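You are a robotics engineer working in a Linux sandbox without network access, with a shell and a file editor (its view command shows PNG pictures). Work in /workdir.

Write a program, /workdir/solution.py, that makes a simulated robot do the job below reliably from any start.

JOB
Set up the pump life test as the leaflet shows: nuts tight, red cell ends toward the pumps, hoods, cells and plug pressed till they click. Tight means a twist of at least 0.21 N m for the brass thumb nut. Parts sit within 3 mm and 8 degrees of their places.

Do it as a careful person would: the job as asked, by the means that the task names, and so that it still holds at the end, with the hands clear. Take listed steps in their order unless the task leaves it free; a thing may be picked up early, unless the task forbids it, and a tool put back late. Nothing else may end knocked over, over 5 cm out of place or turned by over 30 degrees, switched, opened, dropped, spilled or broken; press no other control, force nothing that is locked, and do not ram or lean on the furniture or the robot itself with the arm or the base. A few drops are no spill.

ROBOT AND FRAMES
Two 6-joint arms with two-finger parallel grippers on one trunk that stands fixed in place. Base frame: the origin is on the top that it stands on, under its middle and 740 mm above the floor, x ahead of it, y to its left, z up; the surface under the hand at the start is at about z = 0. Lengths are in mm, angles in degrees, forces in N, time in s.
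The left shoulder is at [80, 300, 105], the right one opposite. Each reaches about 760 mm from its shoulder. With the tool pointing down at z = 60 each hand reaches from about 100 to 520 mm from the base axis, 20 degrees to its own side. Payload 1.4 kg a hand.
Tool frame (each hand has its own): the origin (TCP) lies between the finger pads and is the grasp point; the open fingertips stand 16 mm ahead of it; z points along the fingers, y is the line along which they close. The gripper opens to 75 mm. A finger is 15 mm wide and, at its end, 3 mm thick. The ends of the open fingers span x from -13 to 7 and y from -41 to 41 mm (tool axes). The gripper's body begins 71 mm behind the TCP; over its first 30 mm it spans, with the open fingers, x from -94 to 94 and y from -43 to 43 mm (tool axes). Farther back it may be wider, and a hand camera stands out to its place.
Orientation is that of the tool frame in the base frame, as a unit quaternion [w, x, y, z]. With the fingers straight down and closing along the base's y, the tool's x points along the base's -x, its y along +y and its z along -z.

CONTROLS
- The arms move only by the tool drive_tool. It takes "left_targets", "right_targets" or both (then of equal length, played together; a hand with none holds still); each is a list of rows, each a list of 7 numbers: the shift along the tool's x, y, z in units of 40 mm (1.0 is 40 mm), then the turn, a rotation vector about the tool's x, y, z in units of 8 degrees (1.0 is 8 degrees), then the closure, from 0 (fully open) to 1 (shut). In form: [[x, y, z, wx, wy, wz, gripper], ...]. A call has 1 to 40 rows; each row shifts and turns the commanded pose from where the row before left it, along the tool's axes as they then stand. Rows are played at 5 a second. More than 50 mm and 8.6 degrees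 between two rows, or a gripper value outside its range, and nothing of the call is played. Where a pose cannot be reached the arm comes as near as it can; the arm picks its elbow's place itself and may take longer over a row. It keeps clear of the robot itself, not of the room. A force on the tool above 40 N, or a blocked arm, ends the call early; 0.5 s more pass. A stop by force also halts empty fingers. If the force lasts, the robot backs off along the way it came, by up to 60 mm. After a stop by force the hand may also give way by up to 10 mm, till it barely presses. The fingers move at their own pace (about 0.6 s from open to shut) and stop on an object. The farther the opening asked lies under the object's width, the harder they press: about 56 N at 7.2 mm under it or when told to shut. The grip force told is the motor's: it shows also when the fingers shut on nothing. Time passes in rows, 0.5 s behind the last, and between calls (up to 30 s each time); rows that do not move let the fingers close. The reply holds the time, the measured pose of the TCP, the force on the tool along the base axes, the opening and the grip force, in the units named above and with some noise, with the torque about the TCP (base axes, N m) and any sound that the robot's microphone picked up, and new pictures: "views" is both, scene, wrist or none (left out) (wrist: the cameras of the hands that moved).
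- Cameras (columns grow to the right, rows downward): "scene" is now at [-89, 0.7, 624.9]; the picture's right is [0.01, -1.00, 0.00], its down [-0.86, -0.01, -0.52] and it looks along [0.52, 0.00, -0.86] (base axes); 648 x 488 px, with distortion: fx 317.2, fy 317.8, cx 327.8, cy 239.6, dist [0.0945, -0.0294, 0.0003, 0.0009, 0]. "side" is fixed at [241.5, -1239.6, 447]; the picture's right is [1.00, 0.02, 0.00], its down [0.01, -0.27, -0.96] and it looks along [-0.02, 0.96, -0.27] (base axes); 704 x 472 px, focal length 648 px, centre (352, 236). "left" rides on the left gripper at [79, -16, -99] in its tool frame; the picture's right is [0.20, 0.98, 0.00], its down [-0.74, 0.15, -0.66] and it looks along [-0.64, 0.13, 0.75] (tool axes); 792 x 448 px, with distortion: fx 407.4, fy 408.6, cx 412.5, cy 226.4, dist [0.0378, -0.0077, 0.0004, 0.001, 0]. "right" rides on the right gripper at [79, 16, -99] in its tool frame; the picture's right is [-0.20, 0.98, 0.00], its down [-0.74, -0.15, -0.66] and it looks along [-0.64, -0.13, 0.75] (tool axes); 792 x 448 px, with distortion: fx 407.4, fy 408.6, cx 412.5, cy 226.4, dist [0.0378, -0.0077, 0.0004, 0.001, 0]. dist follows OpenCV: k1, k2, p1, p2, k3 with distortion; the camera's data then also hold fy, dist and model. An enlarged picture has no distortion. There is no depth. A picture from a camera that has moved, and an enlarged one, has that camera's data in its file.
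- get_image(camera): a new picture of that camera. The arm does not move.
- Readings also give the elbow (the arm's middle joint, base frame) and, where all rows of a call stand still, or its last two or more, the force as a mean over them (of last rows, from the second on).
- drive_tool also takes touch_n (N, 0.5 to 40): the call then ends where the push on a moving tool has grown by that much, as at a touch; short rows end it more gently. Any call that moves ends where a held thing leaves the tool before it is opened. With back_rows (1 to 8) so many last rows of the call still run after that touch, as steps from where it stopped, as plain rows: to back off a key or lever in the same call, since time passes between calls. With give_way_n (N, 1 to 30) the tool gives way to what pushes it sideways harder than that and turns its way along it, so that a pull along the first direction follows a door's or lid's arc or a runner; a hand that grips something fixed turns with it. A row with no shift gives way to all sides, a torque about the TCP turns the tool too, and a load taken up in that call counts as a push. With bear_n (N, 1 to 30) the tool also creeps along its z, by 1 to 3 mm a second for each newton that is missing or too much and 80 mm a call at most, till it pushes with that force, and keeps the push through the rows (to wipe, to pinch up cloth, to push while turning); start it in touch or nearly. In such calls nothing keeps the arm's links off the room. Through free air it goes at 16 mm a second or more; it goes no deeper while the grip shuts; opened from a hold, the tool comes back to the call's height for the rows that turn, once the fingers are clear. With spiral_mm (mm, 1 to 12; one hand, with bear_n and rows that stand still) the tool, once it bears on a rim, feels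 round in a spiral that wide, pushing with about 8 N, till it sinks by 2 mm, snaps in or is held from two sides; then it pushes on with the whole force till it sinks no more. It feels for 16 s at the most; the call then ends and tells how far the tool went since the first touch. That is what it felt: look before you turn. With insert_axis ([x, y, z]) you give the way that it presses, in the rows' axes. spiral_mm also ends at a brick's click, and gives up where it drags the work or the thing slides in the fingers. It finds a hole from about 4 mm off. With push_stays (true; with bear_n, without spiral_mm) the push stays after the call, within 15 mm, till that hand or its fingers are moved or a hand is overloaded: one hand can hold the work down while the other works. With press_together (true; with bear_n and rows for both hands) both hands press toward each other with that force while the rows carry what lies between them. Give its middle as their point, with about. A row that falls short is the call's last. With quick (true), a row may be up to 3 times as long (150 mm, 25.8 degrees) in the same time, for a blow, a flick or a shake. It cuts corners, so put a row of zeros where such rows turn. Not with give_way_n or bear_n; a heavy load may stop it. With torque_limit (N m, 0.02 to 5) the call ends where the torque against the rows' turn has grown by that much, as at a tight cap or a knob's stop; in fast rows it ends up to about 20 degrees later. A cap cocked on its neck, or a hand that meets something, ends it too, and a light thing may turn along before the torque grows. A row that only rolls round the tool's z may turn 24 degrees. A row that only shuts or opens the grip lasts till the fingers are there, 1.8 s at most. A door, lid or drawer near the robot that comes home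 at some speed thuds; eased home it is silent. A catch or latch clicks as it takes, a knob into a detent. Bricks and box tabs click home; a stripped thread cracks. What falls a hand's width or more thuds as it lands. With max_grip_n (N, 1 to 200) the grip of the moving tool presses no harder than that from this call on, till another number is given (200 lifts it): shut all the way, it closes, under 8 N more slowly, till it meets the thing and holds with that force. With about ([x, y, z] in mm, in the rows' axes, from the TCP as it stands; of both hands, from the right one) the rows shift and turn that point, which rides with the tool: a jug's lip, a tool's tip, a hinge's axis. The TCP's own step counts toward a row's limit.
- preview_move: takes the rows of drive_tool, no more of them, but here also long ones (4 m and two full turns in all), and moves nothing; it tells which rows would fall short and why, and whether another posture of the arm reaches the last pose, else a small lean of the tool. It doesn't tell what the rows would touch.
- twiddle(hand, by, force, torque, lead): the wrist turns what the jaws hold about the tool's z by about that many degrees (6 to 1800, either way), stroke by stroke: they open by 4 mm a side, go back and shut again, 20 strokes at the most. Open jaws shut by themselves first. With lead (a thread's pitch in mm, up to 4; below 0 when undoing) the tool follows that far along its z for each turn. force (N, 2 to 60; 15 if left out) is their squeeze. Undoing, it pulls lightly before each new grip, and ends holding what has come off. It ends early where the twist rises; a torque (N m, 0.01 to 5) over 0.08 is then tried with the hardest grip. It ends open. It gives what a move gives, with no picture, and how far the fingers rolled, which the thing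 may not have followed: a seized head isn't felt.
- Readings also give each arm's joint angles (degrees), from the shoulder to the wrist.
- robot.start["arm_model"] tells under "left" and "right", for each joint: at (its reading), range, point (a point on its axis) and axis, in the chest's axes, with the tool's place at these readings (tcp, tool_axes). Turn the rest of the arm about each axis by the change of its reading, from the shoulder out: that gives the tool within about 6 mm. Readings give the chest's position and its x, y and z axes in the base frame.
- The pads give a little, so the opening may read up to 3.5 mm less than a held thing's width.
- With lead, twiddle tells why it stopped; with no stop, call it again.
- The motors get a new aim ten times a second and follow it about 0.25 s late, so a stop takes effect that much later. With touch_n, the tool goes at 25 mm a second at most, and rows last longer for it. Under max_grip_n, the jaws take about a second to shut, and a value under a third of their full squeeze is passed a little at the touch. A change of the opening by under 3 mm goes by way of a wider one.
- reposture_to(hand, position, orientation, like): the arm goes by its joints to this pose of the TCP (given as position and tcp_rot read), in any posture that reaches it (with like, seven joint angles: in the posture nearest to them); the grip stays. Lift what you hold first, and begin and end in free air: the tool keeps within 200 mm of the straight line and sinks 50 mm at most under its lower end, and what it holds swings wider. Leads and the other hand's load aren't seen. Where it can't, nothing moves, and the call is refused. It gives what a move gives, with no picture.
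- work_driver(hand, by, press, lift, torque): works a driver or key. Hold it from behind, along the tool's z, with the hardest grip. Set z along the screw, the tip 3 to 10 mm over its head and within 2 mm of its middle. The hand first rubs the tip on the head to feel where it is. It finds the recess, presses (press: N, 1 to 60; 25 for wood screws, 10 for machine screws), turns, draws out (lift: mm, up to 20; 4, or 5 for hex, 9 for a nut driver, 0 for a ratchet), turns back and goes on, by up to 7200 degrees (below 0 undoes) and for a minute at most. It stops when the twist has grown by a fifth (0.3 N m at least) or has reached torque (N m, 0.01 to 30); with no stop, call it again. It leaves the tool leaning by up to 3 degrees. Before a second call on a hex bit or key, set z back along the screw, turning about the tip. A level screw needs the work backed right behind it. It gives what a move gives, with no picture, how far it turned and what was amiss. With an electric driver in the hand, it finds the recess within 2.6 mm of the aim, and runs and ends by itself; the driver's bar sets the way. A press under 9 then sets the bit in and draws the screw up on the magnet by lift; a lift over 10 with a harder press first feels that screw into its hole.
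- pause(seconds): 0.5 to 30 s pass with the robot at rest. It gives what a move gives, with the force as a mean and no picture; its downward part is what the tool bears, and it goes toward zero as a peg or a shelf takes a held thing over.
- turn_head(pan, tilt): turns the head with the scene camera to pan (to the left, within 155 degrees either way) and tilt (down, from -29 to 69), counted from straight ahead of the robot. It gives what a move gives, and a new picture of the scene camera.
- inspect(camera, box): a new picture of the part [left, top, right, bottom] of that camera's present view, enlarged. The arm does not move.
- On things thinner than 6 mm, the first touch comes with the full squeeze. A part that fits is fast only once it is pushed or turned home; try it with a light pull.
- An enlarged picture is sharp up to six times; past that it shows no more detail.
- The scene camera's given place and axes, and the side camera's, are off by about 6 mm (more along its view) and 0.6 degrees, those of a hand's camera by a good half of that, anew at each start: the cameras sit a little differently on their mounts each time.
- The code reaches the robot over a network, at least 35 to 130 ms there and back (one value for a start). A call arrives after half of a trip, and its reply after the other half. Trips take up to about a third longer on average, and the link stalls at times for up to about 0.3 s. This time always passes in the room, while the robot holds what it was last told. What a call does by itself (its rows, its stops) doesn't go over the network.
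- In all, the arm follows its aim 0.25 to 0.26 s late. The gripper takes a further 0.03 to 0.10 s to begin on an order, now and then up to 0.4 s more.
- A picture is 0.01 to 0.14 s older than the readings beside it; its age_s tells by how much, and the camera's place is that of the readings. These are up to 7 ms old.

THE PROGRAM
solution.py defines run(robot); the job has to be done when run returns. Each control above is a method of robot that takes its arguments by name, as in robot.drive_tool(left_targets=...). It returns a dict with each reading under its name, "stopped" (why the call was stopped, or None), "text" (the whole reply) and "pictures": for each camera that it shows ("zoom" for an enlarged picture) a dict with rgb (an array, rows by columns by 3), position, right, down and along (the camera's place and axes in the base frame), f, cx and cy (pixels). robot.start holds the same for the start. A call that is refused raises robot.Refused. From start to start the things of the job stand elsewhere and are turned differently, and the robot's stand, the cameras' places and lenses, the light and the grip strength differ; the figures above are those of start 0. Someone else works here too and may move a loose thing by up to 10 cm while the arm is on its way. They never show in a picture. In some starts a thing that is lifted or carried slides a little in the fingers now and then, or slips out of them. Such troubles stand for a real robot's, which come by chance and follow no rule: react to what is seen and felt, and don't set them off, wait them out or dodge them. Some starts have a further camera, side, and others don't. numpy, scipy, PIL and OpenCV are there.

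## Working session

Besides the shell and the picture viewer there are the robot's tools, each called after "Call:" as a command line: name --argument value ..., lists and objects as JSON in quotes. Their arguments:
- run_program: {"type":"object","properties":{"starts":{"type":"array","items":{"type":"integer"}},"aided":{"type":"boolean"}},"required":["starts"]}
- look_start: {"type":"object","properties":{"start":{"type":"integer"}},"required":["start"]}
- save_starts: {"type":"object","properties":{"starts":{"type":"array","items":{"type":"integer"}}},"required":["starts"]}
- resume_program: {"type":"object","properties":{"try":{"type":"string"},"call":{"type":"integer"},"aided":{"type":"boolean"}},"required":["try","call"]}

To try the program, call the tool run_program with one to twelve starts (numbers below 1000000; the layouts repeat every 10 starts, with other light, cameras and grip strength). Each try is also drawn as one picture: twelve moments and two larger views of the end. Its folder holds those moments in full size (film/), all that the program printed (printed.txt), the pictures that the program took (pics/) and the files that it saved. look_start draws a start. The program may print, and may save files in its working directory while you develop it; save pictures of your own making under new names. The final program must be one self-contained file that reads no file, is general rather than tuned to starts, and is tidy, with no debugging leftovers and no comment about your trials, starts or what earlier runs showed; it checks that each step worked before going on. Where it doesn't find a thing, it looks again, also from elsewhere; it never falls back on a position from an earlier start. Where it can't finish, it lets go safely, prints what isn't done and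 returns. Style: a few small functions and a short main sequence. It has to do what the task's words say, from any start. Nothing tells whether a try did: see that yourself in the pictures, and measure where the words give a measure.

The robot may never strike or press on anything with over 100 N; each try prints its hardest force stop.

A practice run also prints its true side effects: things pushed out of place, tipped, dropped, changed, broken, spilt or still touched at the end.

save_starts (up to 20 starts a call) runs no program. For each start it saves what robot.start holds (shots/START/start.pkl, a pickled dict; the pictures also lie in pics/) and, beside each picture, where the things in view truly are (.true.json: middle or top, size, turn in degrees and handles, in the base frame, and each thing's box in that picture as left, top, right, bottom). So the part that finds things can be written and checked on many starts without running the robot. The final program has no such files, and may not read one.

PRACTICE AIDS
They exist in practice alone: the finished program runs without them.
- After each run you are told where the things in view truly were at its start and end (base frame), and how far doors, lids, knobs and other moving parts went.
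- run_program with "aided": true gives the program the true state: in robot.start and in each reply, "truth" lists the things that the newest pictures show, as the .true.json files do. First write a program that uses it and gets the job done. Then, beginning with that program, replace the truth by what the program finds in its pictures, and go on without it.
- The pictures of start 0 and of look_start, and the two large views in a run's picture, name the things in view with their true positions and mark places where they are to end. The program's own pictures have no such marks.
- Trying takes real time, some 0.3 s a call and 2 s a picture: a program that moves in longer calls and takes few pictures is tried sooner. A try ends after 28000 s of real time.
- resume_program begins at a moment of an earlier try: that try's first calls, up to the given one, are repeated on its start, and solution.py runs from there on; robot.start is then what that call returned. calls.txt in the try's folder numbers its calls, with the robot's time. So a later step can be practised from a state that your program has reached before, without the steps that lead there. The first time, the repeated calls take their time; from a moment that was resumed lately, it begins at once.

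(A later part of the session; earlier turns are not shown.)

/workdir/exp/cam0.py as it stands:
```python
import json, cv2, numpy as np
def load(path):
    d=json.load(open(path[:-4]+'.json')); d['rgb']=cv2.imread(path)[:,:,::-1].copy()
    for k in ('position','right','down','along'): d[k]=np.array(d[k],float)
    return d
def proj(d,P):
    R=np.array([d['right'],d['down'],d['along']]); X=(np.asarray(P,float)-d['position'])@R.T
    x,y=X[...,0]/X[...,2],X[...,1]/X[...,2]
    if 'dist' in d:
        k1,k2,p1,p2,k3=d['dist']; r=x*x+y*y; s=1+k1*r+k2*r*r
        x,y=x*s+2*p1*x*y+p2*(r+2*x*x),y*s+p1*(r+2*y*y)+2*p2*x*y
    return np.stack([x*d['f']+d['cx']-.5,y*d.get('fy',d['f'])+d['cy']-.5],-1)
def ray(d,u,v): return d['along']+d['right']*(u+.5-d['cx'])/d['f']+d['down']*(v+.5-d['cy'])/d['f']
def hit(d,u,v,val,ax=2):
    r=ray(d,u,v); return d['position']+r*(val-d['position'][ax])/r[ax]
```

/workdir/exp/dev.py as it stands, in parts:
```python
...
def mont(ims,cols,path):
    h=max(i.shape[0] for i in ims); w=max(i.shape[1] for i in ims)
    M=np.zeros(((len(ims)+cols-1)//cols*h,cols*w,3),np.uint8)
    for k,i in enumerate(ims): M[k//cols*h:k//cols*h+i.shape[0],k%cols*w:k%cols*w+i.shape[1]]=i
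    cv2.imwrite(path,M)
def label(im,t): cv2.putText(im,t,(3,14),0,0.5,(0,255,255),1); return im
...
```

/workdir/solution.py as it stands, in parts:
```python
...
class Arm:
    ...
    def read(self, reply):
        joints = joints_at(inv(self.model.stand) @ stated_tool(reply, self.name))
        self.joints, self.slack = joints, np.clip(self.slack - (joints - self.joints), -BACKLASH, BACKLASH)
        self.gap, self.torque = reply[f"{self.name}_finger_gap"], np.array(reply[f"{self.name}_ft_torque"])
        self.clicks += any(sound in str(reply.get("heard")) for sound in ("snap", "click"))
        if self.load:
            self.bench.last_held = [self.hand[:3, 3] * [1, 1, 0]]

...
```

View /workdir/tmp/ends.png

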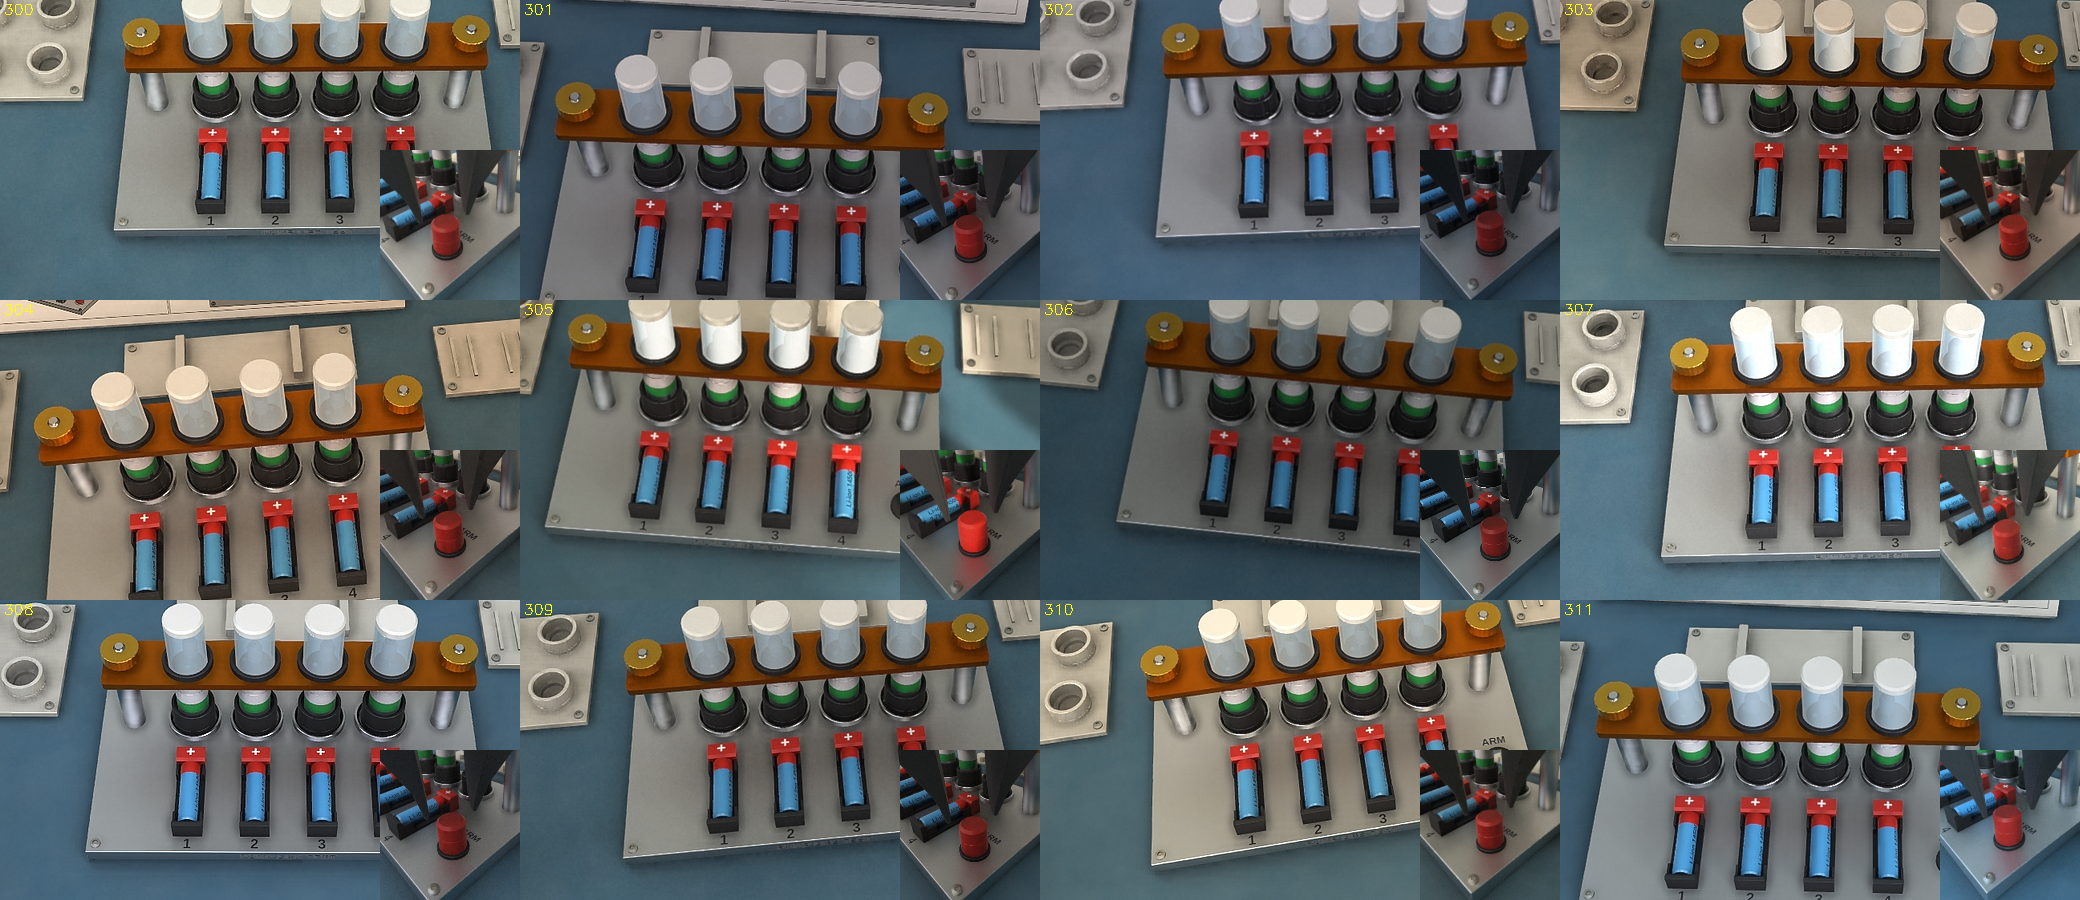

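```bash
cd /workdir && cat > exp/slips.py <<'E'
import sys,glob,cv2,numpy as np
exec(open('/workdir/exp/dev.py').read().split('def bundle')[0])
ims=[]
for s in (300,305,309):
    d=f'runs/045_start{s}'; key=lambda p:int(p.split('/')[-1].split('_')[0])
    calls=[l.split() for l in open(d+'/calls.txt')]
    starts=[i for i in range(len(calls)-2) if all(c[3]=='inspect' for c in calls[i:i+3]) and calls[i-1][3]!='inspect']+[len(calls)]
    print(s,[(int(calls[a][0]),sum(c[3]=='drive_tool' for c in calls[a:b]),sum(c[3]=='get_image' for c in calls[a:b])) for a,b in zip(starts,starts[1:])])
    P=sorted(glob.glob(d+'/pics/*.png'),key=key)
    last=[p for p,q in zip(P,P[1:]) if 'zoom' not in p and 'zoom' in q][2:]
    row=[label(cv2.resize(cv2.imread(p)[::-1,::-1][60:400,200:560],(140,132),interpolation=cv2.INTER_AREA),f'{s}:{key(p)}') for p in last]
    ims+=row+[np.zeros_like(row[0])]*(-len(row)%14)
mont(ims,14,'tmp/x.png')
E
python3 exp/slips.py; cmp solution.py runs/045_start300/solution.py && echo same
```

```text
300 [(3, 36, 16), (78, 18, 3), (112, 18, 3), (143, 19, 3), (175, 18, 3), (203, 21, 3), (233, 19, 3), (261, 19, 3), (289, 17, 3), (315, 24, 3), (348, 16, 2), (403, 83, 3), (495, 16, 2), (532, 78, 2), (619, 29, 5), (673, 6, 1), (693, 37, 10), (754, 19, 3), (787, 18, 3), (817, 16, 3), (845, 29, 3), (883, 22, 3), (914, 17, 2), (1044, 21, 3), (1074, 17, 2), (1199, 24, 3), (1233, 21, 3)]
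305 [(3, 36, 16), (78, 16, 3), (110, 15, 3), (139, 19, 3), (171, 16, 3), (199, 18, 3), (226, 18, 3), (253, 20, 3), (282, 22, 3), (313, 25, 3), (347, 86, 3), (460, 13, 1), (479, 88, 3), (576, 20, 3), (611, 19, 3), (644, 20, 3), (675, 20, 3), (706, 23, 3), (738, 26, 3), (773, 19, 2), (905, 22, 3), (936, 18, 2), (1066, 25, 3), (1102, 23, 3)]
309 [(3, 36, 16), (78, 18, 3), (111, 19, 3), (144, 21, 3), (177, 19, 3), (208, 23, 4), (241, 22, 3), (272, 21, 3), (302, 21, 3), (332, 27, 3), (368, 16, 2), (418, 13, 1), (438, 33, 9), (495, 93, 6), (610, 16, 2), (646, 97, 6), (760, 19, 3), (794, 20, 3), (827, 22, 3), (860, 17, 3), (889, 21, 3), (919, 20, 3), (948, 15, 2), (1075, 22, 3), (1106, 17, 2), (1232, 23, 3), (1265, 19, 3)]
same
```

View /workdir/tmp/x.png

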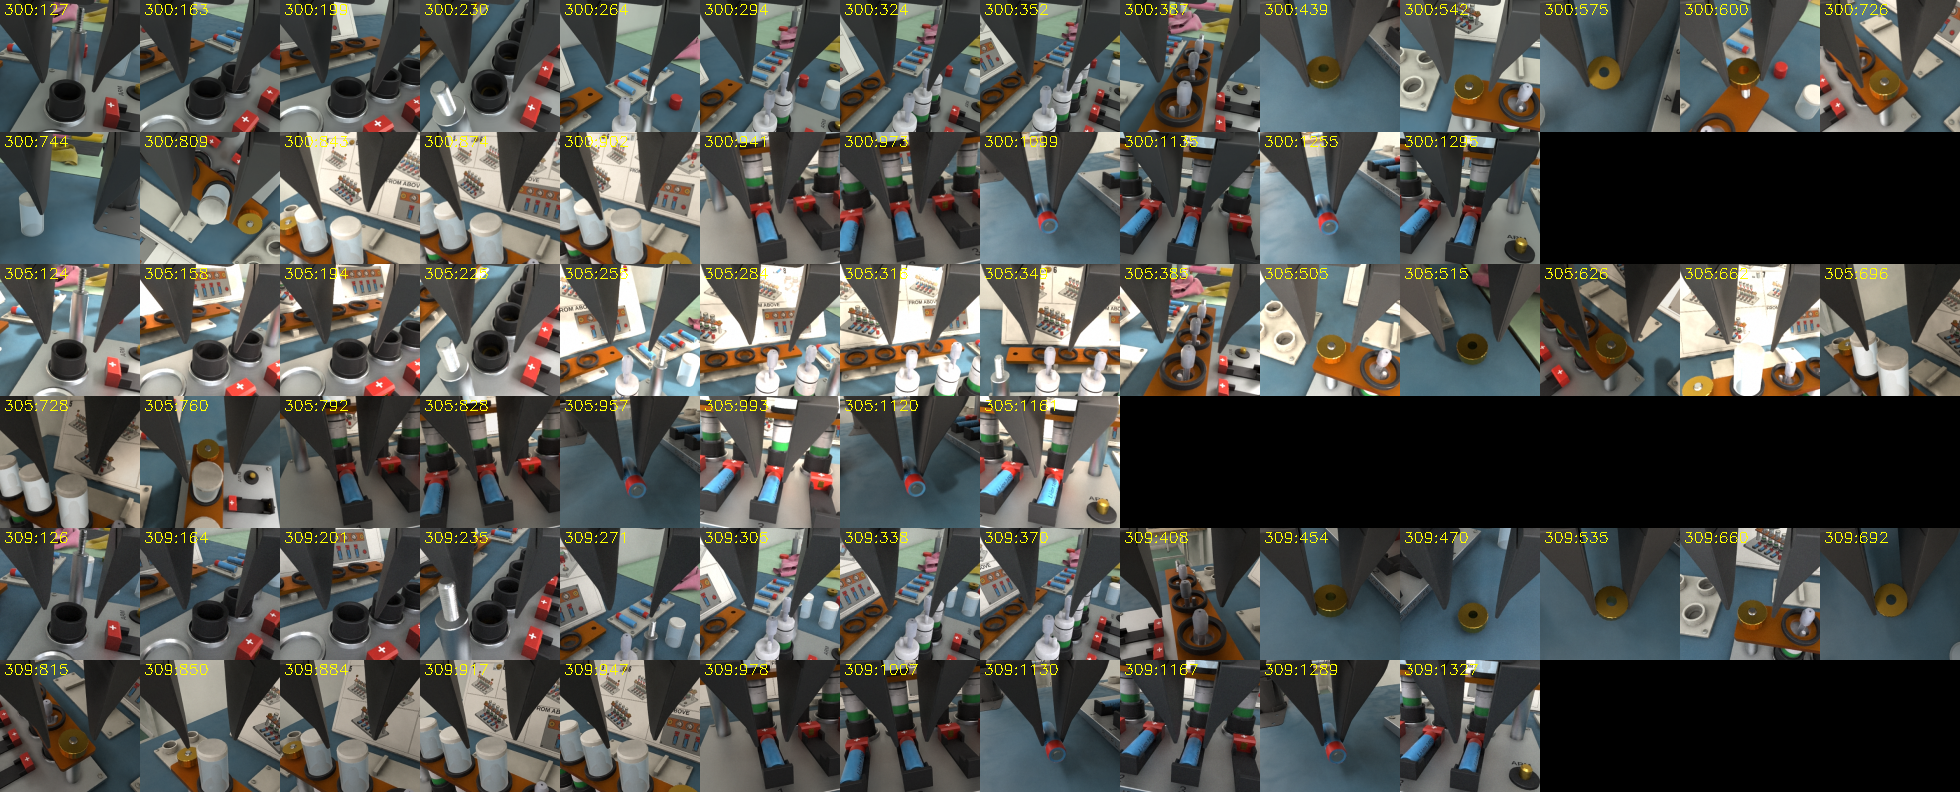

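View /workdir/runs/045_start309/film.png

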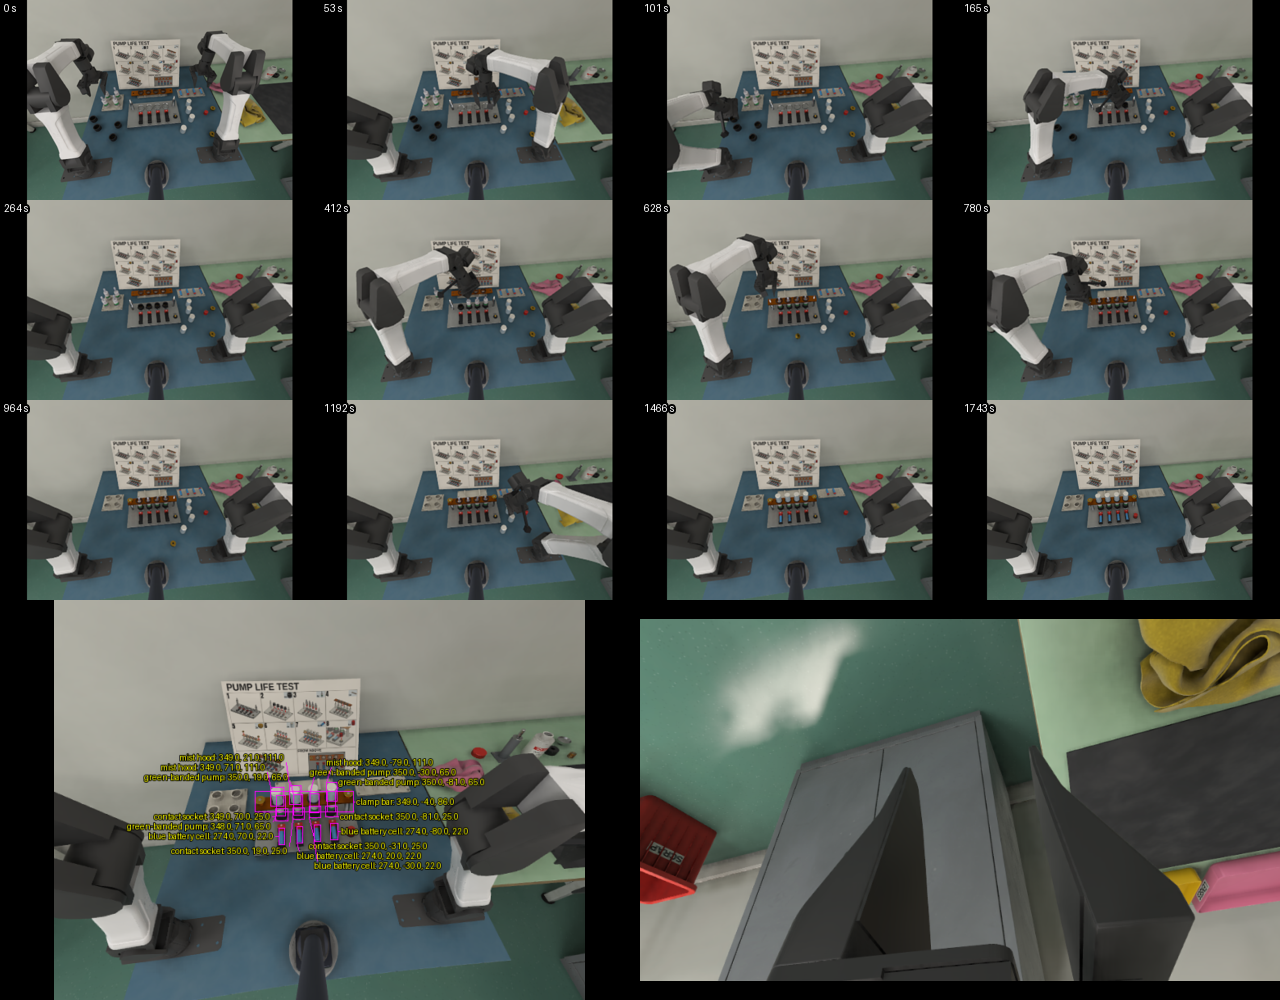

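Call:
run_program --starts '[41312,52713,60914,73115,88416,90217,123418,234519,345620,456721,567822,678924]'

```text
start 41312: the program ran to its end; ended at 1542 s after 1099 calls; force stops 0; side effects: none; picture: runs/046_start41312/film.png
truly, at the start (base frame, mm): clamp bar middle [470.0, -5.0, 20.0], turned -90.0 degrees; contact socket middle [150.0, 241.0, 13.0], turned -88.0 degrees; green-banded pump middle [390.0, 275.0, 55.0], turned -90.0 degrees; contact socket middle [156.0, 110.0, 13.0], turned -78.0 degrees; green-banded pump middle [450.0, 275.0, 55.0], turned -20.0 degrees; contact socket middle [277.0, 271.0, 13.0], turned -68.0 degrees; green-banded pump middle [390.0, 215.0, 55.0], turned 50.0 degrees; contact socket middle [291.0, 204.0, 13.0], turned -85.0 degrees; green-banded pump middle [450.0, 215.0, 55.0], turned 120.0 degrees; blue battery cell middle [450.0, -198.0, 13.0], turned -90.0 degrees; mist hood middle [181.0, -186.0, 25.0], turned -56.0 degrees; blue battery cell middle [450.0, -244.0, 13.0], turned 90.0 degrees; mist hood middle [238.0, -269.0, 25.0], turned -76.0 degrees; blue battery cell middle [457.0, -275.0, 13.0], turned 90.0 degrees; mist hood middle [351.0, -194.0, 25.0], turned -92.0 degrees; blue battery cell middle [439.0, -336.0, 13.0], turned -91.0 degrees
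truly, at the end (base frame, mm): clamp bar middle [349.0, -4.0, 86.0], turned -90.0 degrees; contact socket middle [349.0, 70.0, 25.0], turned -164.0 degrees; green-banded pump middle [349.0, -79.0, 65.0], turned -131.0 degrees; contact socket middle [349.0, 20.0, 25.0], turned -74.0 degrees; green-banded pump middle [349.0, 21.0, 65.0], turned -44.0 degrees; contact socket middle [349.0, -29.0, 25.0], turned -121.0 degrees; green-banded pump middle [349.0, -29.0, 65.0], turned -8.0 degrees; contact socket middle [350.0, -80.0, 25.0], turned -147.0 degrees; green-banded pump middle [349.0, 70.0, 65.0], turned 94.0 degrees; blue battery cell middle [274.0, 20.0, 22.0], turned -90.0 degrees; mist hood middle [349.0, 21.0, 111.0], turned -23.0 degrees; blue battery cell middle [274.0, -30.0, 22.0], turned -90.0 degrees; mist hood middle [349.0, -29.0, 111.0], turned -12.0 degrees; blue battery cell middle [274.0, -80.0, 22.0], turned -90.0 degrees; mist hood middle [349.0, -79.0, 111.0], turned -69.0 degrees; blue battery cell middle [274.0, 70.0, 22.0], turned -90.0 degrees
The pump life test is set up.

start 52713: the program ran to its end; ended at 1645 s after 1209 calls; force stops 0; side effects: none; picture: runs/046_start52713/film.png
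truly, at the start (base frame, mm): clamp bar middle [473.0, -3.0, 20.0], turned -90.0 degrees; contact socket middle [155.0, 184.0, 13.0], turned -80.0 degrees; green-banded pump middle [390.0, 275.0, 55.0], turned -90.0 degrees; contact socket middle [154.0, 97.0, 13.0], turned -81.0 degrees; green-banded pump middle [450.0, 275.0, 55.0], turned -20.0 degrees; contact socket middle [196.0, 301.0, 13.0], turned -113.0 degrees; green-banded pump middle [390.0, 215.0, 55.0], turned 50.0 degrees; contact socket middle [236.0, 228.0, 13.0], turned -100.0 degrees; green-banded pump middle [450.0, 215.0, 55.0], turned 120.0 degrees; blue battery cell middle [450.0, -198.0, 13.0], turned -90.0 degrees; mist hood middle [155.0, -158.0, 25.0], turned -51.0 degrees; blue battery cell middle [437.0, -259.0, 13.0], turned 89.0 degrees; mist hood middle [245.0, -293.0, 25.0], turned -64.0 degrees; blue battery cell middle [450.0, -290.0, 13.0], turned 90.0 degrees; mist hood middle [378.0, -214.0, 25.0], turned -86.0 degrees; blue battery cell middle [450.0, -336.0, 13.0], turned -90.0 degrees
truly, at the end (base frame, mm): clamp bar middle [350.0, -4.0, 86.0], turned -90.0 degrees; contact socket middle [350.0, 69.0, 25.0], turned -138.0 degrees; green-banded pump middle [348.0, -80.0, 65.0], turned -128.0 degrees; contact socket middle [349.0, -80.0, 25.0], turned -110.0 degrees; green-banded pump middle [351.0, 69.0, 65.0], turned -73.0 degrees; contact socket middle [349.0, 20.0, 25.0], turned 166.0 degrees; green-banded pump middle [349.0, -31.0, 65.0], turned -6.0 degrees; contact socket middle [349.0, -30.0, 25.0], turned -153.0 degrees; green-banded pump middle [348.0, 20.0, 65.0], turned 91.0 degrees; blue battery cell middle [274.0, 20.0, 22.0], turned -90.0 degrees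; mist hood middle [350.0, -29.0, 111.0], turned -30.0 degrees; blue battery cell middle [274.0, -30.0, 22.0], turned -90.0 degrees; mist hood middle [350.0, 21.0, 111.0], turned -1.0 degrees; blue battery cell middle [274.0, -80.0, 22.0], turned -90.0 degrees; mist hood middle [350.0, -79.0, 111.0], turned -114.0 degrees; blue battery cell middle [274.0, 70.0, 22.0], turned -90.0 degrees
Trying again, as a part slipped out of the fingers.
Trying again, as the hood is no longer where it was.
The pump life test is set up.

start 60914: the program ran to its end; ended at 2251 s after 1391 calls; force stops 0; side effects: none; picture: runs/046_start60914/film.png
truly, at the start (base frame, mm): clamp bar middle [420.0, 45.0, 20.0], turned -90.0 degrees; contact socket middle [200.0, 329.0, 13.0], turned -85.0 degrees; green-banded pump middle [340.0, 325.0, 55.0], turned -90.0 degrees; contact socket middle [115.0, 199.0, 13.0], turned -104.0 degrees; green-banded pump middle [400.0, 325.0, 55.0], turned -20.0 degrees; contact socket middle [198.0, 267.0, 13.0], turned -125.0 degrees; green-banded pump middle [340.0, 265.0, 55.0], turned 50.0 degrees; contact socket middle [273.0, 301.0, 13.0], turned -91.0 degrees; green-banded pump middle [400.0, 265.0, 55.0], turned 120.0 degrees; blue battery cell middle [400.0, -148.0, 13.0], turned -90.0 degrees; mist hood middle [104.0, -43.0, 25.0], turned -104.0 degrees; blue battery cell middle [400.0, -194.0, 13.0], turned 90.0 degrees; mist hood middle [90.0, -123.0, 25.0], turned -95.0 degrees; blue battery cell middle [400.0, -240.0, 13.0], turned 90.0 degrees; mist hood middle [181.0, -149.0, 25.0], turned -62.0 degrees; blue battery cell middle [399.0, -286.0, 13.0], turned -91.0 degrees
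truly, at the end (base frame, mm): clamp bar middle [299.0, 46.0, 86.0], turned -90.0 degrees; contact socket middle [299.0, 20.0, 25.0], turned 161.0 degrees; green-banded pump middle [299.0, 19.0, 65.0], turned -166.0 degrees; contact socket middle [299.0, 120.0, 25.0], turned -147.0 degrees; green-banded pump middle [299.0, 120.0, 65.0], turned -52.0 degrees; contact socket middle [299.0, 70.0, 25.0], turned 149.0 degrees; green-banded pump middle [299.0, -29.0, 65.0], turned -11.0 degrees; contact socket middle [300.0, -29.0, 25.0], turned 156.0 degrees; green-banded pump middle [299.0, 70.0, 65.0], turned 89.0 degrees; blue battery cell middle [400.0, -148.0, 13.0], turned -90.0 degrees; mist hood middle [299.0, 121.0, 111.0], turned -51.0 degrees; blue battery cell middle [400.0, -194.0, 13.0], turned 90.0 degrees; mist hood middle [299.0, 21.0, 111.0], turned -95.0 degrees; blue battery cell middle [400.0, -240.0, 13.0], turned 90.0 degrees; mist hood middle [299.0, 71.0, 111.0], turned -37.0 degrees; blue battery cell middle [399.0, -286.0, 13.0], turned -91.0 degrees
Trying again, as the hood is no longer where it was.
Trying again, as no hood can be gripped.
Trying again, as no hood can be gripped.
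Trying again, as no hood can be gripped.
Trying again, as no hood can be gripped.
Trying again, as no hood can be gripped.
Trying again, as no hood can be gripped.
Stopped, as no hood can be gripped. Not fitted: 1 hood, 4 cell, 1 plug.

start 73115: the program ran to its end; ended at 1442 s after 1098 calls; force stops 0; side effects: none; picture: runs/046_start73115/film.png
truly, at the start (base frame, mm): clamp bar middle [470.0, 45.0, 20.0], turned -90.0 degrees; contact socket middle [154.0, 260.0, 13.0], turned -80.0 degrees; green-banded pump middle [390.0, 325.0, 55.0], turned -90.0 degrees; contact socket middle [178.0, 147.0, 13.0], turned -76.0 degrees; green-banded pump middle [450.0, 325.0, 55.0], turned -20.0 degrees; contact socket middle [222.0, 313.0, 13.0], turned -51.0 degrees; green-banded pump middle [390.0, 265.0, 55.0], turned 50.0 degrees; contact socket middle [294.0, 294.0, 13.0], turned -68.0 degrees; green-banded pump middle [450.0, 265.0, 55.0], turned 120.0 degrees; blue battery cell middle [450.0, -148.0, 13.0], turned -90.0 degrees; mist hood middle [109.0, -60.0, 25.0], turned -58.0 degrees; blue battery cell middle [451.0, -213.0, 13.0], turned 90.0 degrees; mist hood middle [127.0, -223.0, 25.0], turned -59.0 degrees; blue battery cell middle [450.0, -240.0, 13.0], turned 90.0 degrees; mist hood middle [360.0, -166.0, 25.0], turned -68.0 degrees; blue battery cell middle [450.0, -286.0, 13.0], turned -90.0 degrees
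truly, at the end (base frame, mm): clamp bar middle [349.0, 46.0, 86.0], turned -90.0 degrees; contact socket middle [349.0, 120.0, 25.0], turned -170.0 degrees; green-banded pump middle [350.0, -30.0, 65.0], turned -136.0 degrees; contact socket middle [350.0, 21.0, 25.0], turned -94.0 degrees; green-banded pump middle [350.0, 70.0, 65.0], turned -52.0 degrees; contact socket middle [349.0, 70.0, 25.0], turned -127.0 degrees; green-banded pump middle [349.0, 21.0, 65.0], turned 33.0 degrees; contact socket middle [350.0, -30.0, 25.0], turned -151.0 degrees; green-banded pump middle [349.0, 121.0, 65.0], turned 105.0 degrees; blue battery cell middle [274.0, 70.0, 22.0], turned -90.0 degrees; mist hood middle [350.0, 121.0, 111.0], turned -3.0 degrees; blue battery cell middle [274.0, -30.0, 22.0], turned -90.0 degrees; mist hood middle [349.0, -29.0, 111.0], turned -146.0 degrees; blue battery cell middle [274.0, 20.0, 22.0], turned -90.0 degrees; mist hood middle [349.0, 21.0, 111.0], turned -42.0 degrees; blue battery cell middle [274.0, 120.0, 22.0], turned -90.0 degrees
The pump life test is set up.

start 88416: the program ran to its end; ended at 1597 s after 1175 calls; force stops 0; side effects: none; picture: runs/046_start88416/film.png
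truly, at the start (base frame, mm): clamp bar middle [470.0, -5.0, 20.0], turned -90.0 degrees; contact socket middle [165.0, 239.0, 13.0], turned -95.0 degrees; green-banded pump middle [390.0, 275.0, 55.0], turned -90.0 degrees; contact socket middle [115.0, 79.0, 13.0], turned -99.0 degrees; green-banded pump middle [450.0, 275.0, 55.0], turned -20.0 degrees; contact socket middle [234.0, 282.0, 13.0], turned -62.0 degrees; green-banded pump middle [390.0, 215.0, 55.0], turned 50.0 degrees; contact socket middle [260.0, 195.0, 13.0], turned -126.0 degrees; green-banded pump middle [450.0, 215.0, 55.0], turned 120.0 degrees; blue battery cell middle [450.0, -198.0, 13.0], turned -90.0 degrees; mist hood middle [163.0, -139.0, 25.0], turned -107.0 degrees; blue battery cell middle [450.0, -244.0, 13.0], turned 90.0 degrees; mist hood middle [119.0, -206.0, 25.0], turned -96.0 degrees; blue battery cell middle [450.0, -305.0, 13.0], turned 90.0 degrees; mist hood middle [238.0, -231.0, 25.0], turned -85.0 degrees; blue battery cell middle [450.0, -336.0, 13.0], turned -90.0 degrees
truly, at the end (base frame, mm): clamp bar middle [349.0, -5.0, 86.0], turned -90.0 degrees; contact socket middle [349.0, 70.0, 25.0], turned 176.0 degrees; green-banded pump middle [349.0, -79.0, 65.0], turned -134.0 degrees; contact socket middle [349.0, -80.0, 25.0], turned -118.0 degrees; green-banded pump middle [349.0, 21.0, 65.0], turned -46.0 degrees; contact socket middle [349.0, 20.0, 25.0], turned -127.0 degrees; green-banded pump middle [349.0, -31.0, 65.0], turned -11.0 degrees; contact socket middle [349.0, -31.0, 25.0], turned -149.0 degrees; green-banded pump middle [349.0, 71.0, 65.0], turned 94.0 degrees; blue battery cell middle [274.0, 70.0, 22.0], turned -90.0 degrees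; mist hood middle [349.0, 70.0, 111.0], turned -62.0 degrees; blue battery cell middle [274.0, -80.0, 22.0], turned -90.0 degrees; mist hood middle [349.0, -80.0, 111.0], turned -89.0 degrees; blue battery cell middle [274.0, -30.0, 22.0], turned -90.0 degrees; mist hood middle [349.0, -30.0, 111.0], turned -45.0 degrees; blue battery cell middle [274.0, 20.0, 22.0], turned -90.0 degrees
Trying again, as the cell is no longer where it was.
The pump life test is set up.

start 90217: the program ran to its end; ended at 1484 s after 1126 calls; force stops 0; side effects: none; picture: runs/046_start90217/film.png
truly, at the start (base frame, mm): clamp bar middle [470.0, -5.0, 20.0], turned -90.0 degrees; contact socket middle [168.0, 270.0, 13.0], turned -96.0 degrees; green-banded pump middle [390.0, 275.0, 55.0], turned -90.0 degrees; contact socket middle [177.0, 146.0, 13.0], turned -78.0 degrees; green-banded pump middle [450.0, 275.0, 55.0], turned -20.0 degrees; contact socket middle [222.0, 250.0, 13.0], turned -79.0 degrees; green-banded pump middle [390.0, 215.0, 55.0], turned 50.0 degrees; contact socket middle [294.0, 246.0, 13.0], turned -72.0 degrees; green-banded pump middle [450.0, 215.0, 55.0], turned 120.0 degrees; blue battery cell middle [450.0, -198.0, 13.0], turned -90.0 degrees; mist hood middle [138.0, -160.0, 25.0], turned -110.0 degrees; blue battery cell middle [450.0, -244.0, 13.0], turned 90.0 degrees; mist hood middle [226.0, -219.0, 25.0], turned -98.0 degrees; blue battery cell middle [450.0, -290.0, 13.0], turned 90.0 degrees; mist hood middle [284.0, -222.0, 25.0], turned -102.0 degrees; blue battery cell middle [450.0, -336.0, 13.0], turned -90.0 degrees
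truly, at the end (base frame, mm): clamp bar middle [349.0, -4.0, 86.0], turned -90.0 degrees; contact socket middle [349.0, 70.0, 25.0], turned 159.0 degrees; green-banded pump middle [349.0, -79.0, 65.0], turned -134.0 degrees; contact socket middle [349.0, -30.0, 25.0], turned -95.0 degrees; green-banded pump middle [350.0, 20.0, 65.0], turned -45.0 degrees; contact socket middle [350.0, 20.0, 25.0], turned -143.0 degrees; green-banded pump middle [348.0, -29.0, 65.0], turned -20.0 degrees; contact socket middle [350.0, -79.0, 25.0], turned -155.0 degrees; green-banded pump middle [350.0, 70.0, 65.0], turned 98.0 degrees; blue battery cell middle [274.0, 20.0, 22.0], turned -90.0 degrees; mist hood middle [349.0, 71.0, 111.0], turned -57.0 degrees; blue battery cell middle [274.0, -80.0, 22.0], turned -90.0 degrees; mist hood middle [349.0, -29.0, 111.0], turned -63.0 degrees; blue battery cell middle [274.0, -30.0, 22.0], turned -90.0 degrees; mist hood middle [349.0, 21.0, 111.0], turned -69.0 degrees; blue battery cell middle [274.0, 70.0, 22.0], turned -90.0 degrees
The pump life test is set up.

start 123418: the program ran to its end; ended at 1584 s after 1149 calls; force stops 0; side effects: none; picture: runs/046_start123418/film.png
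truly, at the start (base frame, mm): clamp bar middle [470.0, -5.0, 20.0], turned -90.0 degrees; contact socket middle [150.0, 264.0, 13.0], turned -109.0 degrees; green-banded pump middle [390.0, 275.0, 55.0], turned -90.0 degrees; contact socket middle [219.0, 189.0, 13.0], turned -82.0 degrees; green-banded pump middle [450.0, 275.0, 55.0], turned -20.0 degrees; contact socket middle [293.0, 276.0, 13.0], turned -98.0 degrees; green-banded pump middle [390.0, 215.0, 55.0], turned 50.0 degrees; contact socket middle [321.0, 211.0, 13.0], turned -77.0 degrees; green-banded pump middle [450.0, 215.0, 55.0], turned 120.0 degrees; blue battery cell middle [450.0, -198.0, 13.0], turned -90.0 degrees; mist hood middle [198.0, -207.0, 25.0], turned -117.0 degrees; blue battery cell middle [450.0, -244.0, 13.0], turned 90.0 degrees; mist hood middle [345.0, -325.0, 25.0], turned -62.0 degrees; blue battery cell middle [450.0, -290.0, 13.0], turned 90.0 degrees; mist hood middle [272.0, -223.0, 25.0], turned -97.0 degrees; blue battery cell middle [450.0, -336.0, 13.0], turned -90.0 degrees
truly, at the end (base frame, mm): clamp bar middle [350.0, -5.0, 86.0], turned -90.0 degrees; contact socket middle [349.0, 70.0, 25.0], turned 155.0 degrees; green-banded pump middle [350.0, -81.0, 65.0], turned -136.0 degrees; contact socket middle [350.0, -30.0, 25.0], turned -132.0 degrees; green-banded pump middle [349.0, 21.0, 65.0], turned -44.0 degrees; contact socket middle [350.0, -81.0, 25.0], turned -180.0 degrees; green-banded pump middle [349.0, -30.0, 65.0], turned -4.0 degrees; contact socket middle [349.0, 21.0, 25.0], turned -123.0 degrees; green-banded pump middle [350.0, 70.0, 65.0], turned 65.0 degrees; blue battery cell middle [274.0, 20.0, 22.0], turned -90.0 degrees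; mist hood middle [349.0, -80.0, 111.0], turned -70.0 degrees; blue battery cell middle [274.0, -80.0, 22.0], turned -90.0 degrees; mist hood middle [350.0, 20.0, 111.0], turned -9.0 degrees; blue battery cell middle [274.0, -30.0, 22.0], turned -91.0 degrees; mist hood middle [350.0, 70.0, 111.0], turned -60.0 degrees; blue battery cell middle [274.0, 70.0, 22.0], turned -90.0 degrees
The pump life test is set up.

start 234519: the program ran to its end; ended at 1587 s after 1186 calls; force stops 0; side effects: none; picture: runs/046_start234519/film.png
truly, at the start (base frame, mm): clamp bar middle [470.0, -5.0, 20.0], turned -90.0 degrees; contact socket middle [305.0, 333.0, 13.0], turned -81.0 degrees; green-banded pump middle [390.0, 275.0, 55.0], turned -90.0 degrees; contact socket middle [253.0, 195.0, 13.0], turned -67.0 degrees; green-banded pump middle [450.0, 275.0, 55.0], turned -20.0 degrees; contact socket middle [249.0, 300.0, 13.0], turned -108.0 degrees; green-banded pump middle [390.0, 215.0, 55.0], turned 50.0 degrees; contact socket middle [185.0, 210.0, 13.0], turned -54.0 degrees; green-banded pump middle [450.0, 215.0, 55.0], turned 120.0 degrees; blue battery cell middle [450.0, -198.0, 13.0], turned -90.0 degrees; mist hood middle [184.0, -155.0, 25.0], turned -104.0 degrees; blue battery cell middle [450.0, -244.0, 13.0], turned 90.0 degrees; mist hood middle [245.0, -215.0, 25.0], turned -106.0 degrees; blue battery cell middle [450.0, -290.0, 13.0], turned 90.0 degrees; mist hood middle [300.0, -213.0, 25.0], turned -73.0 degrees; blue battery cell middle [450.0, -336.0, 13.0], turned -90.0 degrees
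truly, at the end (base frame, mm): clamp bar middle [349.0, -5.0, 86.0], turned -90.0 degrees; contact socket middle [349.0, -80.0, 25.0], turned -175.0 degrees; green-banded pump middle [349.0, -79.0, 65.0], turned -149.0 degrees; contact socket middle [350.0, -30.0, 25.0], turned -111.0 degrees; green-banded pump middle [349.0, 69.0, 65.0], turned -117.0 degrees; contact socket middle [349.0, 20.0, 25.0], turned 177.0 degrees; green-banded pump middle [349.0, -30.0, 65.0], turned -6.0 degrees; contact socket middle [350.0, 69.0, 25.0], turned -121.0 degrees; green-banded pump middle [348.0, 20.0, 65.0], turned 49.0 degrees; blue battery cell middle [274.0, 20.0, 22.0], turned -91.0 degrees; mist hood middle [349.0, -30.0, 111.0], turned -91.0 degrees; blue battery cell middle [274.0, -80.0, 22.0], turned -90.0 degrees; mist hood middle [349.0, 20.0, 111.0], turned -73.0 degrees; blue battery cell middle [274.0, -30.0, 22.0], turned -91.0 degrees; mist hood middle [349.0, 70.0, 111.0], turned -35.0 degrees; blue battery cell middle [274.0, 70.0, 22.0], turned -90.0 degrees
The pump life test is set up.

start 345620: the program ran to its end; ended at 1473 s after 1125 calls; force stops 0; side effects: none; picture: runs/046_start345620/film.png
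truly, at the start (base frame, mm): clamp bar middle [470.0, -3.0, 20.0], turned -89.0 degrees; contact socket middle [166.0, 268.0, 13.0], turned -88.0 degrees; green-banded pump middle [390.0, 275.0, 55.0], turned -90.0 degrees; contact socket middle [151.0, 137.0, 13.0], turned -119.0 degrees; green-banded pump middle [450.0, 275.0, 55.0], turned -20.0 degrees; contact socket middle [300.0, 299.0, 13.0], turned -96.0 degrees; green-banded pump middle [390.0, 215.0, 55.0], turned 50.0 degrees; contact socket middle [294.0, 186.0, 13.0], turned -80.0 degrees; green-banded pump middle [450.0, 215.0, 55.0], turned 120.0 degrees; blue battery cell middle [450.0, -198.0, 13.0], turned -90.0 degrees; mist hood middle [119.0, -139.0, 25.0], turned -59.0 degrees; blue battery cell middle [450.0, -244.0, 13.0], turned 90.0 degrees; mist hood middle [174.0, -175.0, 25.0], turned -73.0 degrees; blue battery cell middle [450.0, -290.0, 13.0], turned 90.0 degrees; mist hood middle [288.0, -196.0, 25.0], turned -112.0 degrees; blue battery cell middle [450.0, -336.0, 13.0], turned -90.0 degrees
truly, at the end (base frame, mm): clamp bar middle [349.0, -4.0, 86.0], turned -90.0 degrees; contact socket middle [349.0, 70.0, 25.0], turned 177.0 degrees; green-banded pump middle [349.0, -79.0, 65.0], turned -144.0 degrees; contact socket middle [349.0, 20.0, 25.0], turned -133.0 degrees; green-banded pump middle [349.0, 21.0, 65.0], turned -89.0 degrees; contact socket middle [349.0, -80.0, 25.0], turned -176.0 degrees; green-banded pump middle [350.0, -29.0, 65.0], turned -3.0 degrees; contact socket middle [350.0, -30.0, 25.0], turned -107.0 degrees; green-banded pump middle [349.0, 70.0, 65.0], turned 67.0 degrees; blue battery cell middle [274.0, 20.0, 22.0], turned -90.0 degrees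; mist hood middle [349.0, 71.0, 111.0], turned -26.0 degrees; blue battery cell middle [274.0, -80.0, 22.0], turned -90.0 degrees; mist hood middle [349.0, -29.0, 111.0], turned -46.0 degrees; blue battery cell middle [274.0, -30.0, 22.0], turned -90.0 degrees; mist hood middle [349.0, 21.0, 111.0], turned -97.0 degrees; blue battery cell middle [274.0, 70.0, 22.0], turned -90.0 degrees
The pump life test is set up.

start 456721: the program ran to its end; ended at 1569 s after 1140 calls; force stops 0; side effects: none; picture: runs/046_start456721/film.png
truly, at the start (base frame, mm): clamp bar middle [420.0, 45.0, 20.0], turned -90.0 degrees; contact socket middle [137.0, 330.0, 13.0], turned -82.0 degrees; green-banded pump middle [340.0, 325.0, 55.0], turned -90.0 degrees; contact socket middle [131.0, 213.0, 13.0], turned -100.0 degrees; green-banded pump middle [400.0, 325.0, 55.0], turned -20.0 degrees; contact socket middle [194.0, 246.0, 13.0], turned -68.0 degrees; green-banded pump middle [340.0, 265.0, 55.0], turned 50.0 degrees; contact socket middle [267.0, 269.0, 13.0], turned -95.0 degrees; green-banded pump middle [400.0, 265.0, 55.0], turned 120.0 degrees; blue battery cell middle [400.0, -148.0, 13.0], turned -90.0 degrees; mist hood middle [148.0, -124.0, 25.0], turned -82.0 degrees; blue battery cell middle [400.0, -194.0, 13.0], turned 90.0 degrees; mist hood middle [151.0, -254.0, 25.0], turned -53.0 degrees; blue battery cell middle [403.0, -255.0, 13.0], turned 90.0 degrees; mist hood middle [154.0, -180.0, 25.0], turned -86.0 degrees; blue battery cell middle [400.0, -286.0, 13.0], turned -90.0 degrees
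truly, at the end (base frame, mm): clamp bar middle [299.0, 45.0, 86.0], turned -90.0 degrees; contact socket middle [299.0, 120.0, 25.0], turned 84.0 degrees; green-banded pump middle [300.0, -29.0, 65.0], turned -148.0 degrees; contact socket middle [299.0, 70.0, 25.0], turned -170.0 degrees; green-banded pump middle [300.0, 70.0, 65.0], turned -47.0 degrees; contact socket middle [299.0, 20.0, 25.0], turned -140.0 degrees; green-banded pump middle [299.0, 19.0, 65.0], turned -11.0 degrees; contact socket middle [300.0, -30.0, 25.0], turned 167.0 degrees; green-banded pump middle [299.0, 120.0, 65.0], turned 46.0 degrees; blue battery cell middle [224.0, 70.0, 22.0], turned -90.0 degrees; mist hood middle [299.0, 120.0, 111.0], turned -45.0 degrees; blue battery cell middle [224.0, -30.0, 23.0], turned -90.0 degrees; mist hood middle [299.0, -30.0, 111.0], turned 129.0 degrees; blue battery cell middle [224.0, 20.0, 22.0], turned -90.0 degrees; mist hood middle [299.0, 20.0, 111.0], turned -61.0 degrees; blue battery cell middle [224.0, 120.0, 22.0], turned -90.0 degrees
The pump life test is set up.

start 567822: the program ran to its end; ended at 2550 s after 1787 calls; force stops 0; side effects: none; picture: runs/046_start567822/film.png
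truly, at the start (base frame, mm): clamp bar middle [470.0, -5.0, 20.0], turned -90.0 degrees; contact socket middle [150.0, 241.0, 13.0], turned -88.0 degrees; green-banded pump middle [390.0, 275.0, 55.0], turned -90.0 degrees; contact socket middle [156.0, 110.0, 13.0], turned -78.0 degrees; green-banded pump middle [450.0, 275.0, 55.0], turned -20.0 degrees; contact socket middle [277.0, 271.0, 13.0], turned -68.0 degrees; green-banded pump middle [390.0, 215.0, 55.0], turned 50.0 degrees; contact socket middle [291.0, 204.0, 13.0], turned -85.0 degrees; green-banded pump middle [450.0, 215.0, 55.0], turned 120.0 degrees; blue battery cell middle [450.0, -198.0, 13.0], turned -90.0 degrees; mist hood middle [181.0, -186.0, 25.0], turned -56.0 degrees; blue battery cell middle [450.0, -244.0, 13.0], turned 90.0 degrees; mist hood middle [238.0, -269.0, 25.0], turned -76.0 degrees; blue battery cell middle [457.0, -275.0, 13.0], turned 90.0 degrees; mist hood middle [351.0, -194.0, 25.0], turned -92.0 degrees; blue battery cell middle [439.0, -336.0, 13.0], turned -91.0 degrees
truly, at the end (base frame, mm): clamp bar middle [349.0, -5.0, 86.0], turned -90.0 degrees; contact socket middle [349.0, 70.0, 25.0], turned -168.0 degrees; green-banded pump middle [349.0, 20.0, 65.0], turned -134.0 degrees; contact socket middle [349.0, -30.0, 25.0], turned -72.0 degrees; green-banded pump middle [349.0, -29.0, 65.0], turned -87.0 degrees; contact socket middle [349.0, 20.0, 25.0], turned -121.0 degrees; green-banded pump middle [350.0, -79.0, 65.0], turned -21.0 degrees; contact socket middle [351.0, -80.0, 25.0], turned -148.0 degrees; green-banded pump middle [350.0, 70.0, 65.0], turned 98.0 degrees; blue battery cell middle [274.0, 20.0, 22.0], turned -90.0 degrees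; mist hood middle [349.0, -30.0, 111.0], turned -22.0 degrees; blue battery cell middle [274.0, -30.0, 22.0], turned -90.0 degrees; mist hood middle [349.0, 20.0, 111.0], turned -19.0 degrees; blue battery cell middle [274.0, -80.0, 22.0], turned -90.0 degrees; mist hood middle [349.0, -80.0, 111.0], turned -69.0 degrees; blue battery cell middle [274.0, 70.0, 22.0], turned -90.0 degrees
Trying again, as a part slipped out of the fingers.
Trying again, as something is in the left hand's way.
Trying again, as something is in the left hand's way.
Trying again, as something is in the left hand's way.
Trying again, as something is in the left hand's way.
Trying again, as a part slipped out of the fingers.
Trying again, as the nut is no longer where it was.
The pump life test is set up.

start 678924: the program ran to its end; ended at 1534 s after 1110 calls; force stops 0; side effects: none; picture: runs/046_start678924/film.png
truly, at the start (base frame, mm): clamp bar middle [420.0, 45.0, 20.0], turned -90.0 degrees; contact socket middle [200.0, 329.0, 13.0], turned -85.0 degrees; green-banded pump middle [340.0, 325.0, 55.0], turned -90.0 degrees; contact socket middle [115.0, 199.0, 13.0], turned -104.0 degrees; green-banded pump middle [400.0, 325.0, 55.0], turned -20.0 degrees; contact socket middle [198.0, 267.0, 13.0], turned -125.0 degrees; green-banded pump middle [340.0, 265.0, 55.0], turned 50.0 degrees; contact socket middle [273.0, 301.0, 13.0], turned -91.0 degrees; green-banded pump middle [400.0, 265.0, 55.0], turned 120.0 degrees; blue battery cell middle [400.0, -148.0, 13.0], turned -90.0 degrees; mist hood middle [104.0, -43.0, 25.0], turned -104.0 degrees; blue battery cell middle [400.0, -194.0, 13.0], turned 90.0 degrees; mist hood middle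 [90.0, -123.0, 25.0], turned -95.0 degrees; blue battery cell middle [400.0, -240.0, 13.0], turned 90.0 degrees; mist hood middle [181.0, -149.0, 25.0], turned -62.0 degrees; blue battery cell middle [399.0, -286.0, 13.0], turned -91.0 degrees
truly, at the end (base frame, mm): clamp bar middle [299.0, 46.0, 86.0], turned -90.0 degrees; contact socket middle [299.0, 20.0, 25.0], turned 161.0 degrees; green-banded pump middle [299.0, 20.0, 65.0], turned -169.0 degrees; contact socket middle [299.0, 120.0, 25.0], turned -160.0 degrees; green-banded pump middle [299.0, 120.0, 65.0], turned -54.0 degrees; contact socket middle [300.0, 71.0, 25.0], turned 173.0 degrees; green-banded pump middle [299.0, -29.0, 65.0], turned 4.0 degrees; contact socket middle [299.0, -30.0, 25.0], turned 155.0 degrees; green-banded pump middle [300.0, 71.0, 65.0], turned 88.0 degrees; blue battery cell middle [224.0, 70.0, 22.0], turned -90.0 degrees; mist hood middle [299.0, 121.0, 111.0], turned -54.0 degrees; blue battery cell middle [224.0, -30.0, 22.0], turned -90.0 degrees; mist hood middle [299.0, 21.0, 111.0], turned -83.0 degrees; blue battery cell middle [224.0, 20.0, 22.0], turned -90.0 degrees; mist hood middle [299.0, 71.0, 111.0], turned -32.0 degrees; blue battery cell middle [224.0, 120.0, 22.0], turned -90.0 degrees
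The pump life test is set up.
```

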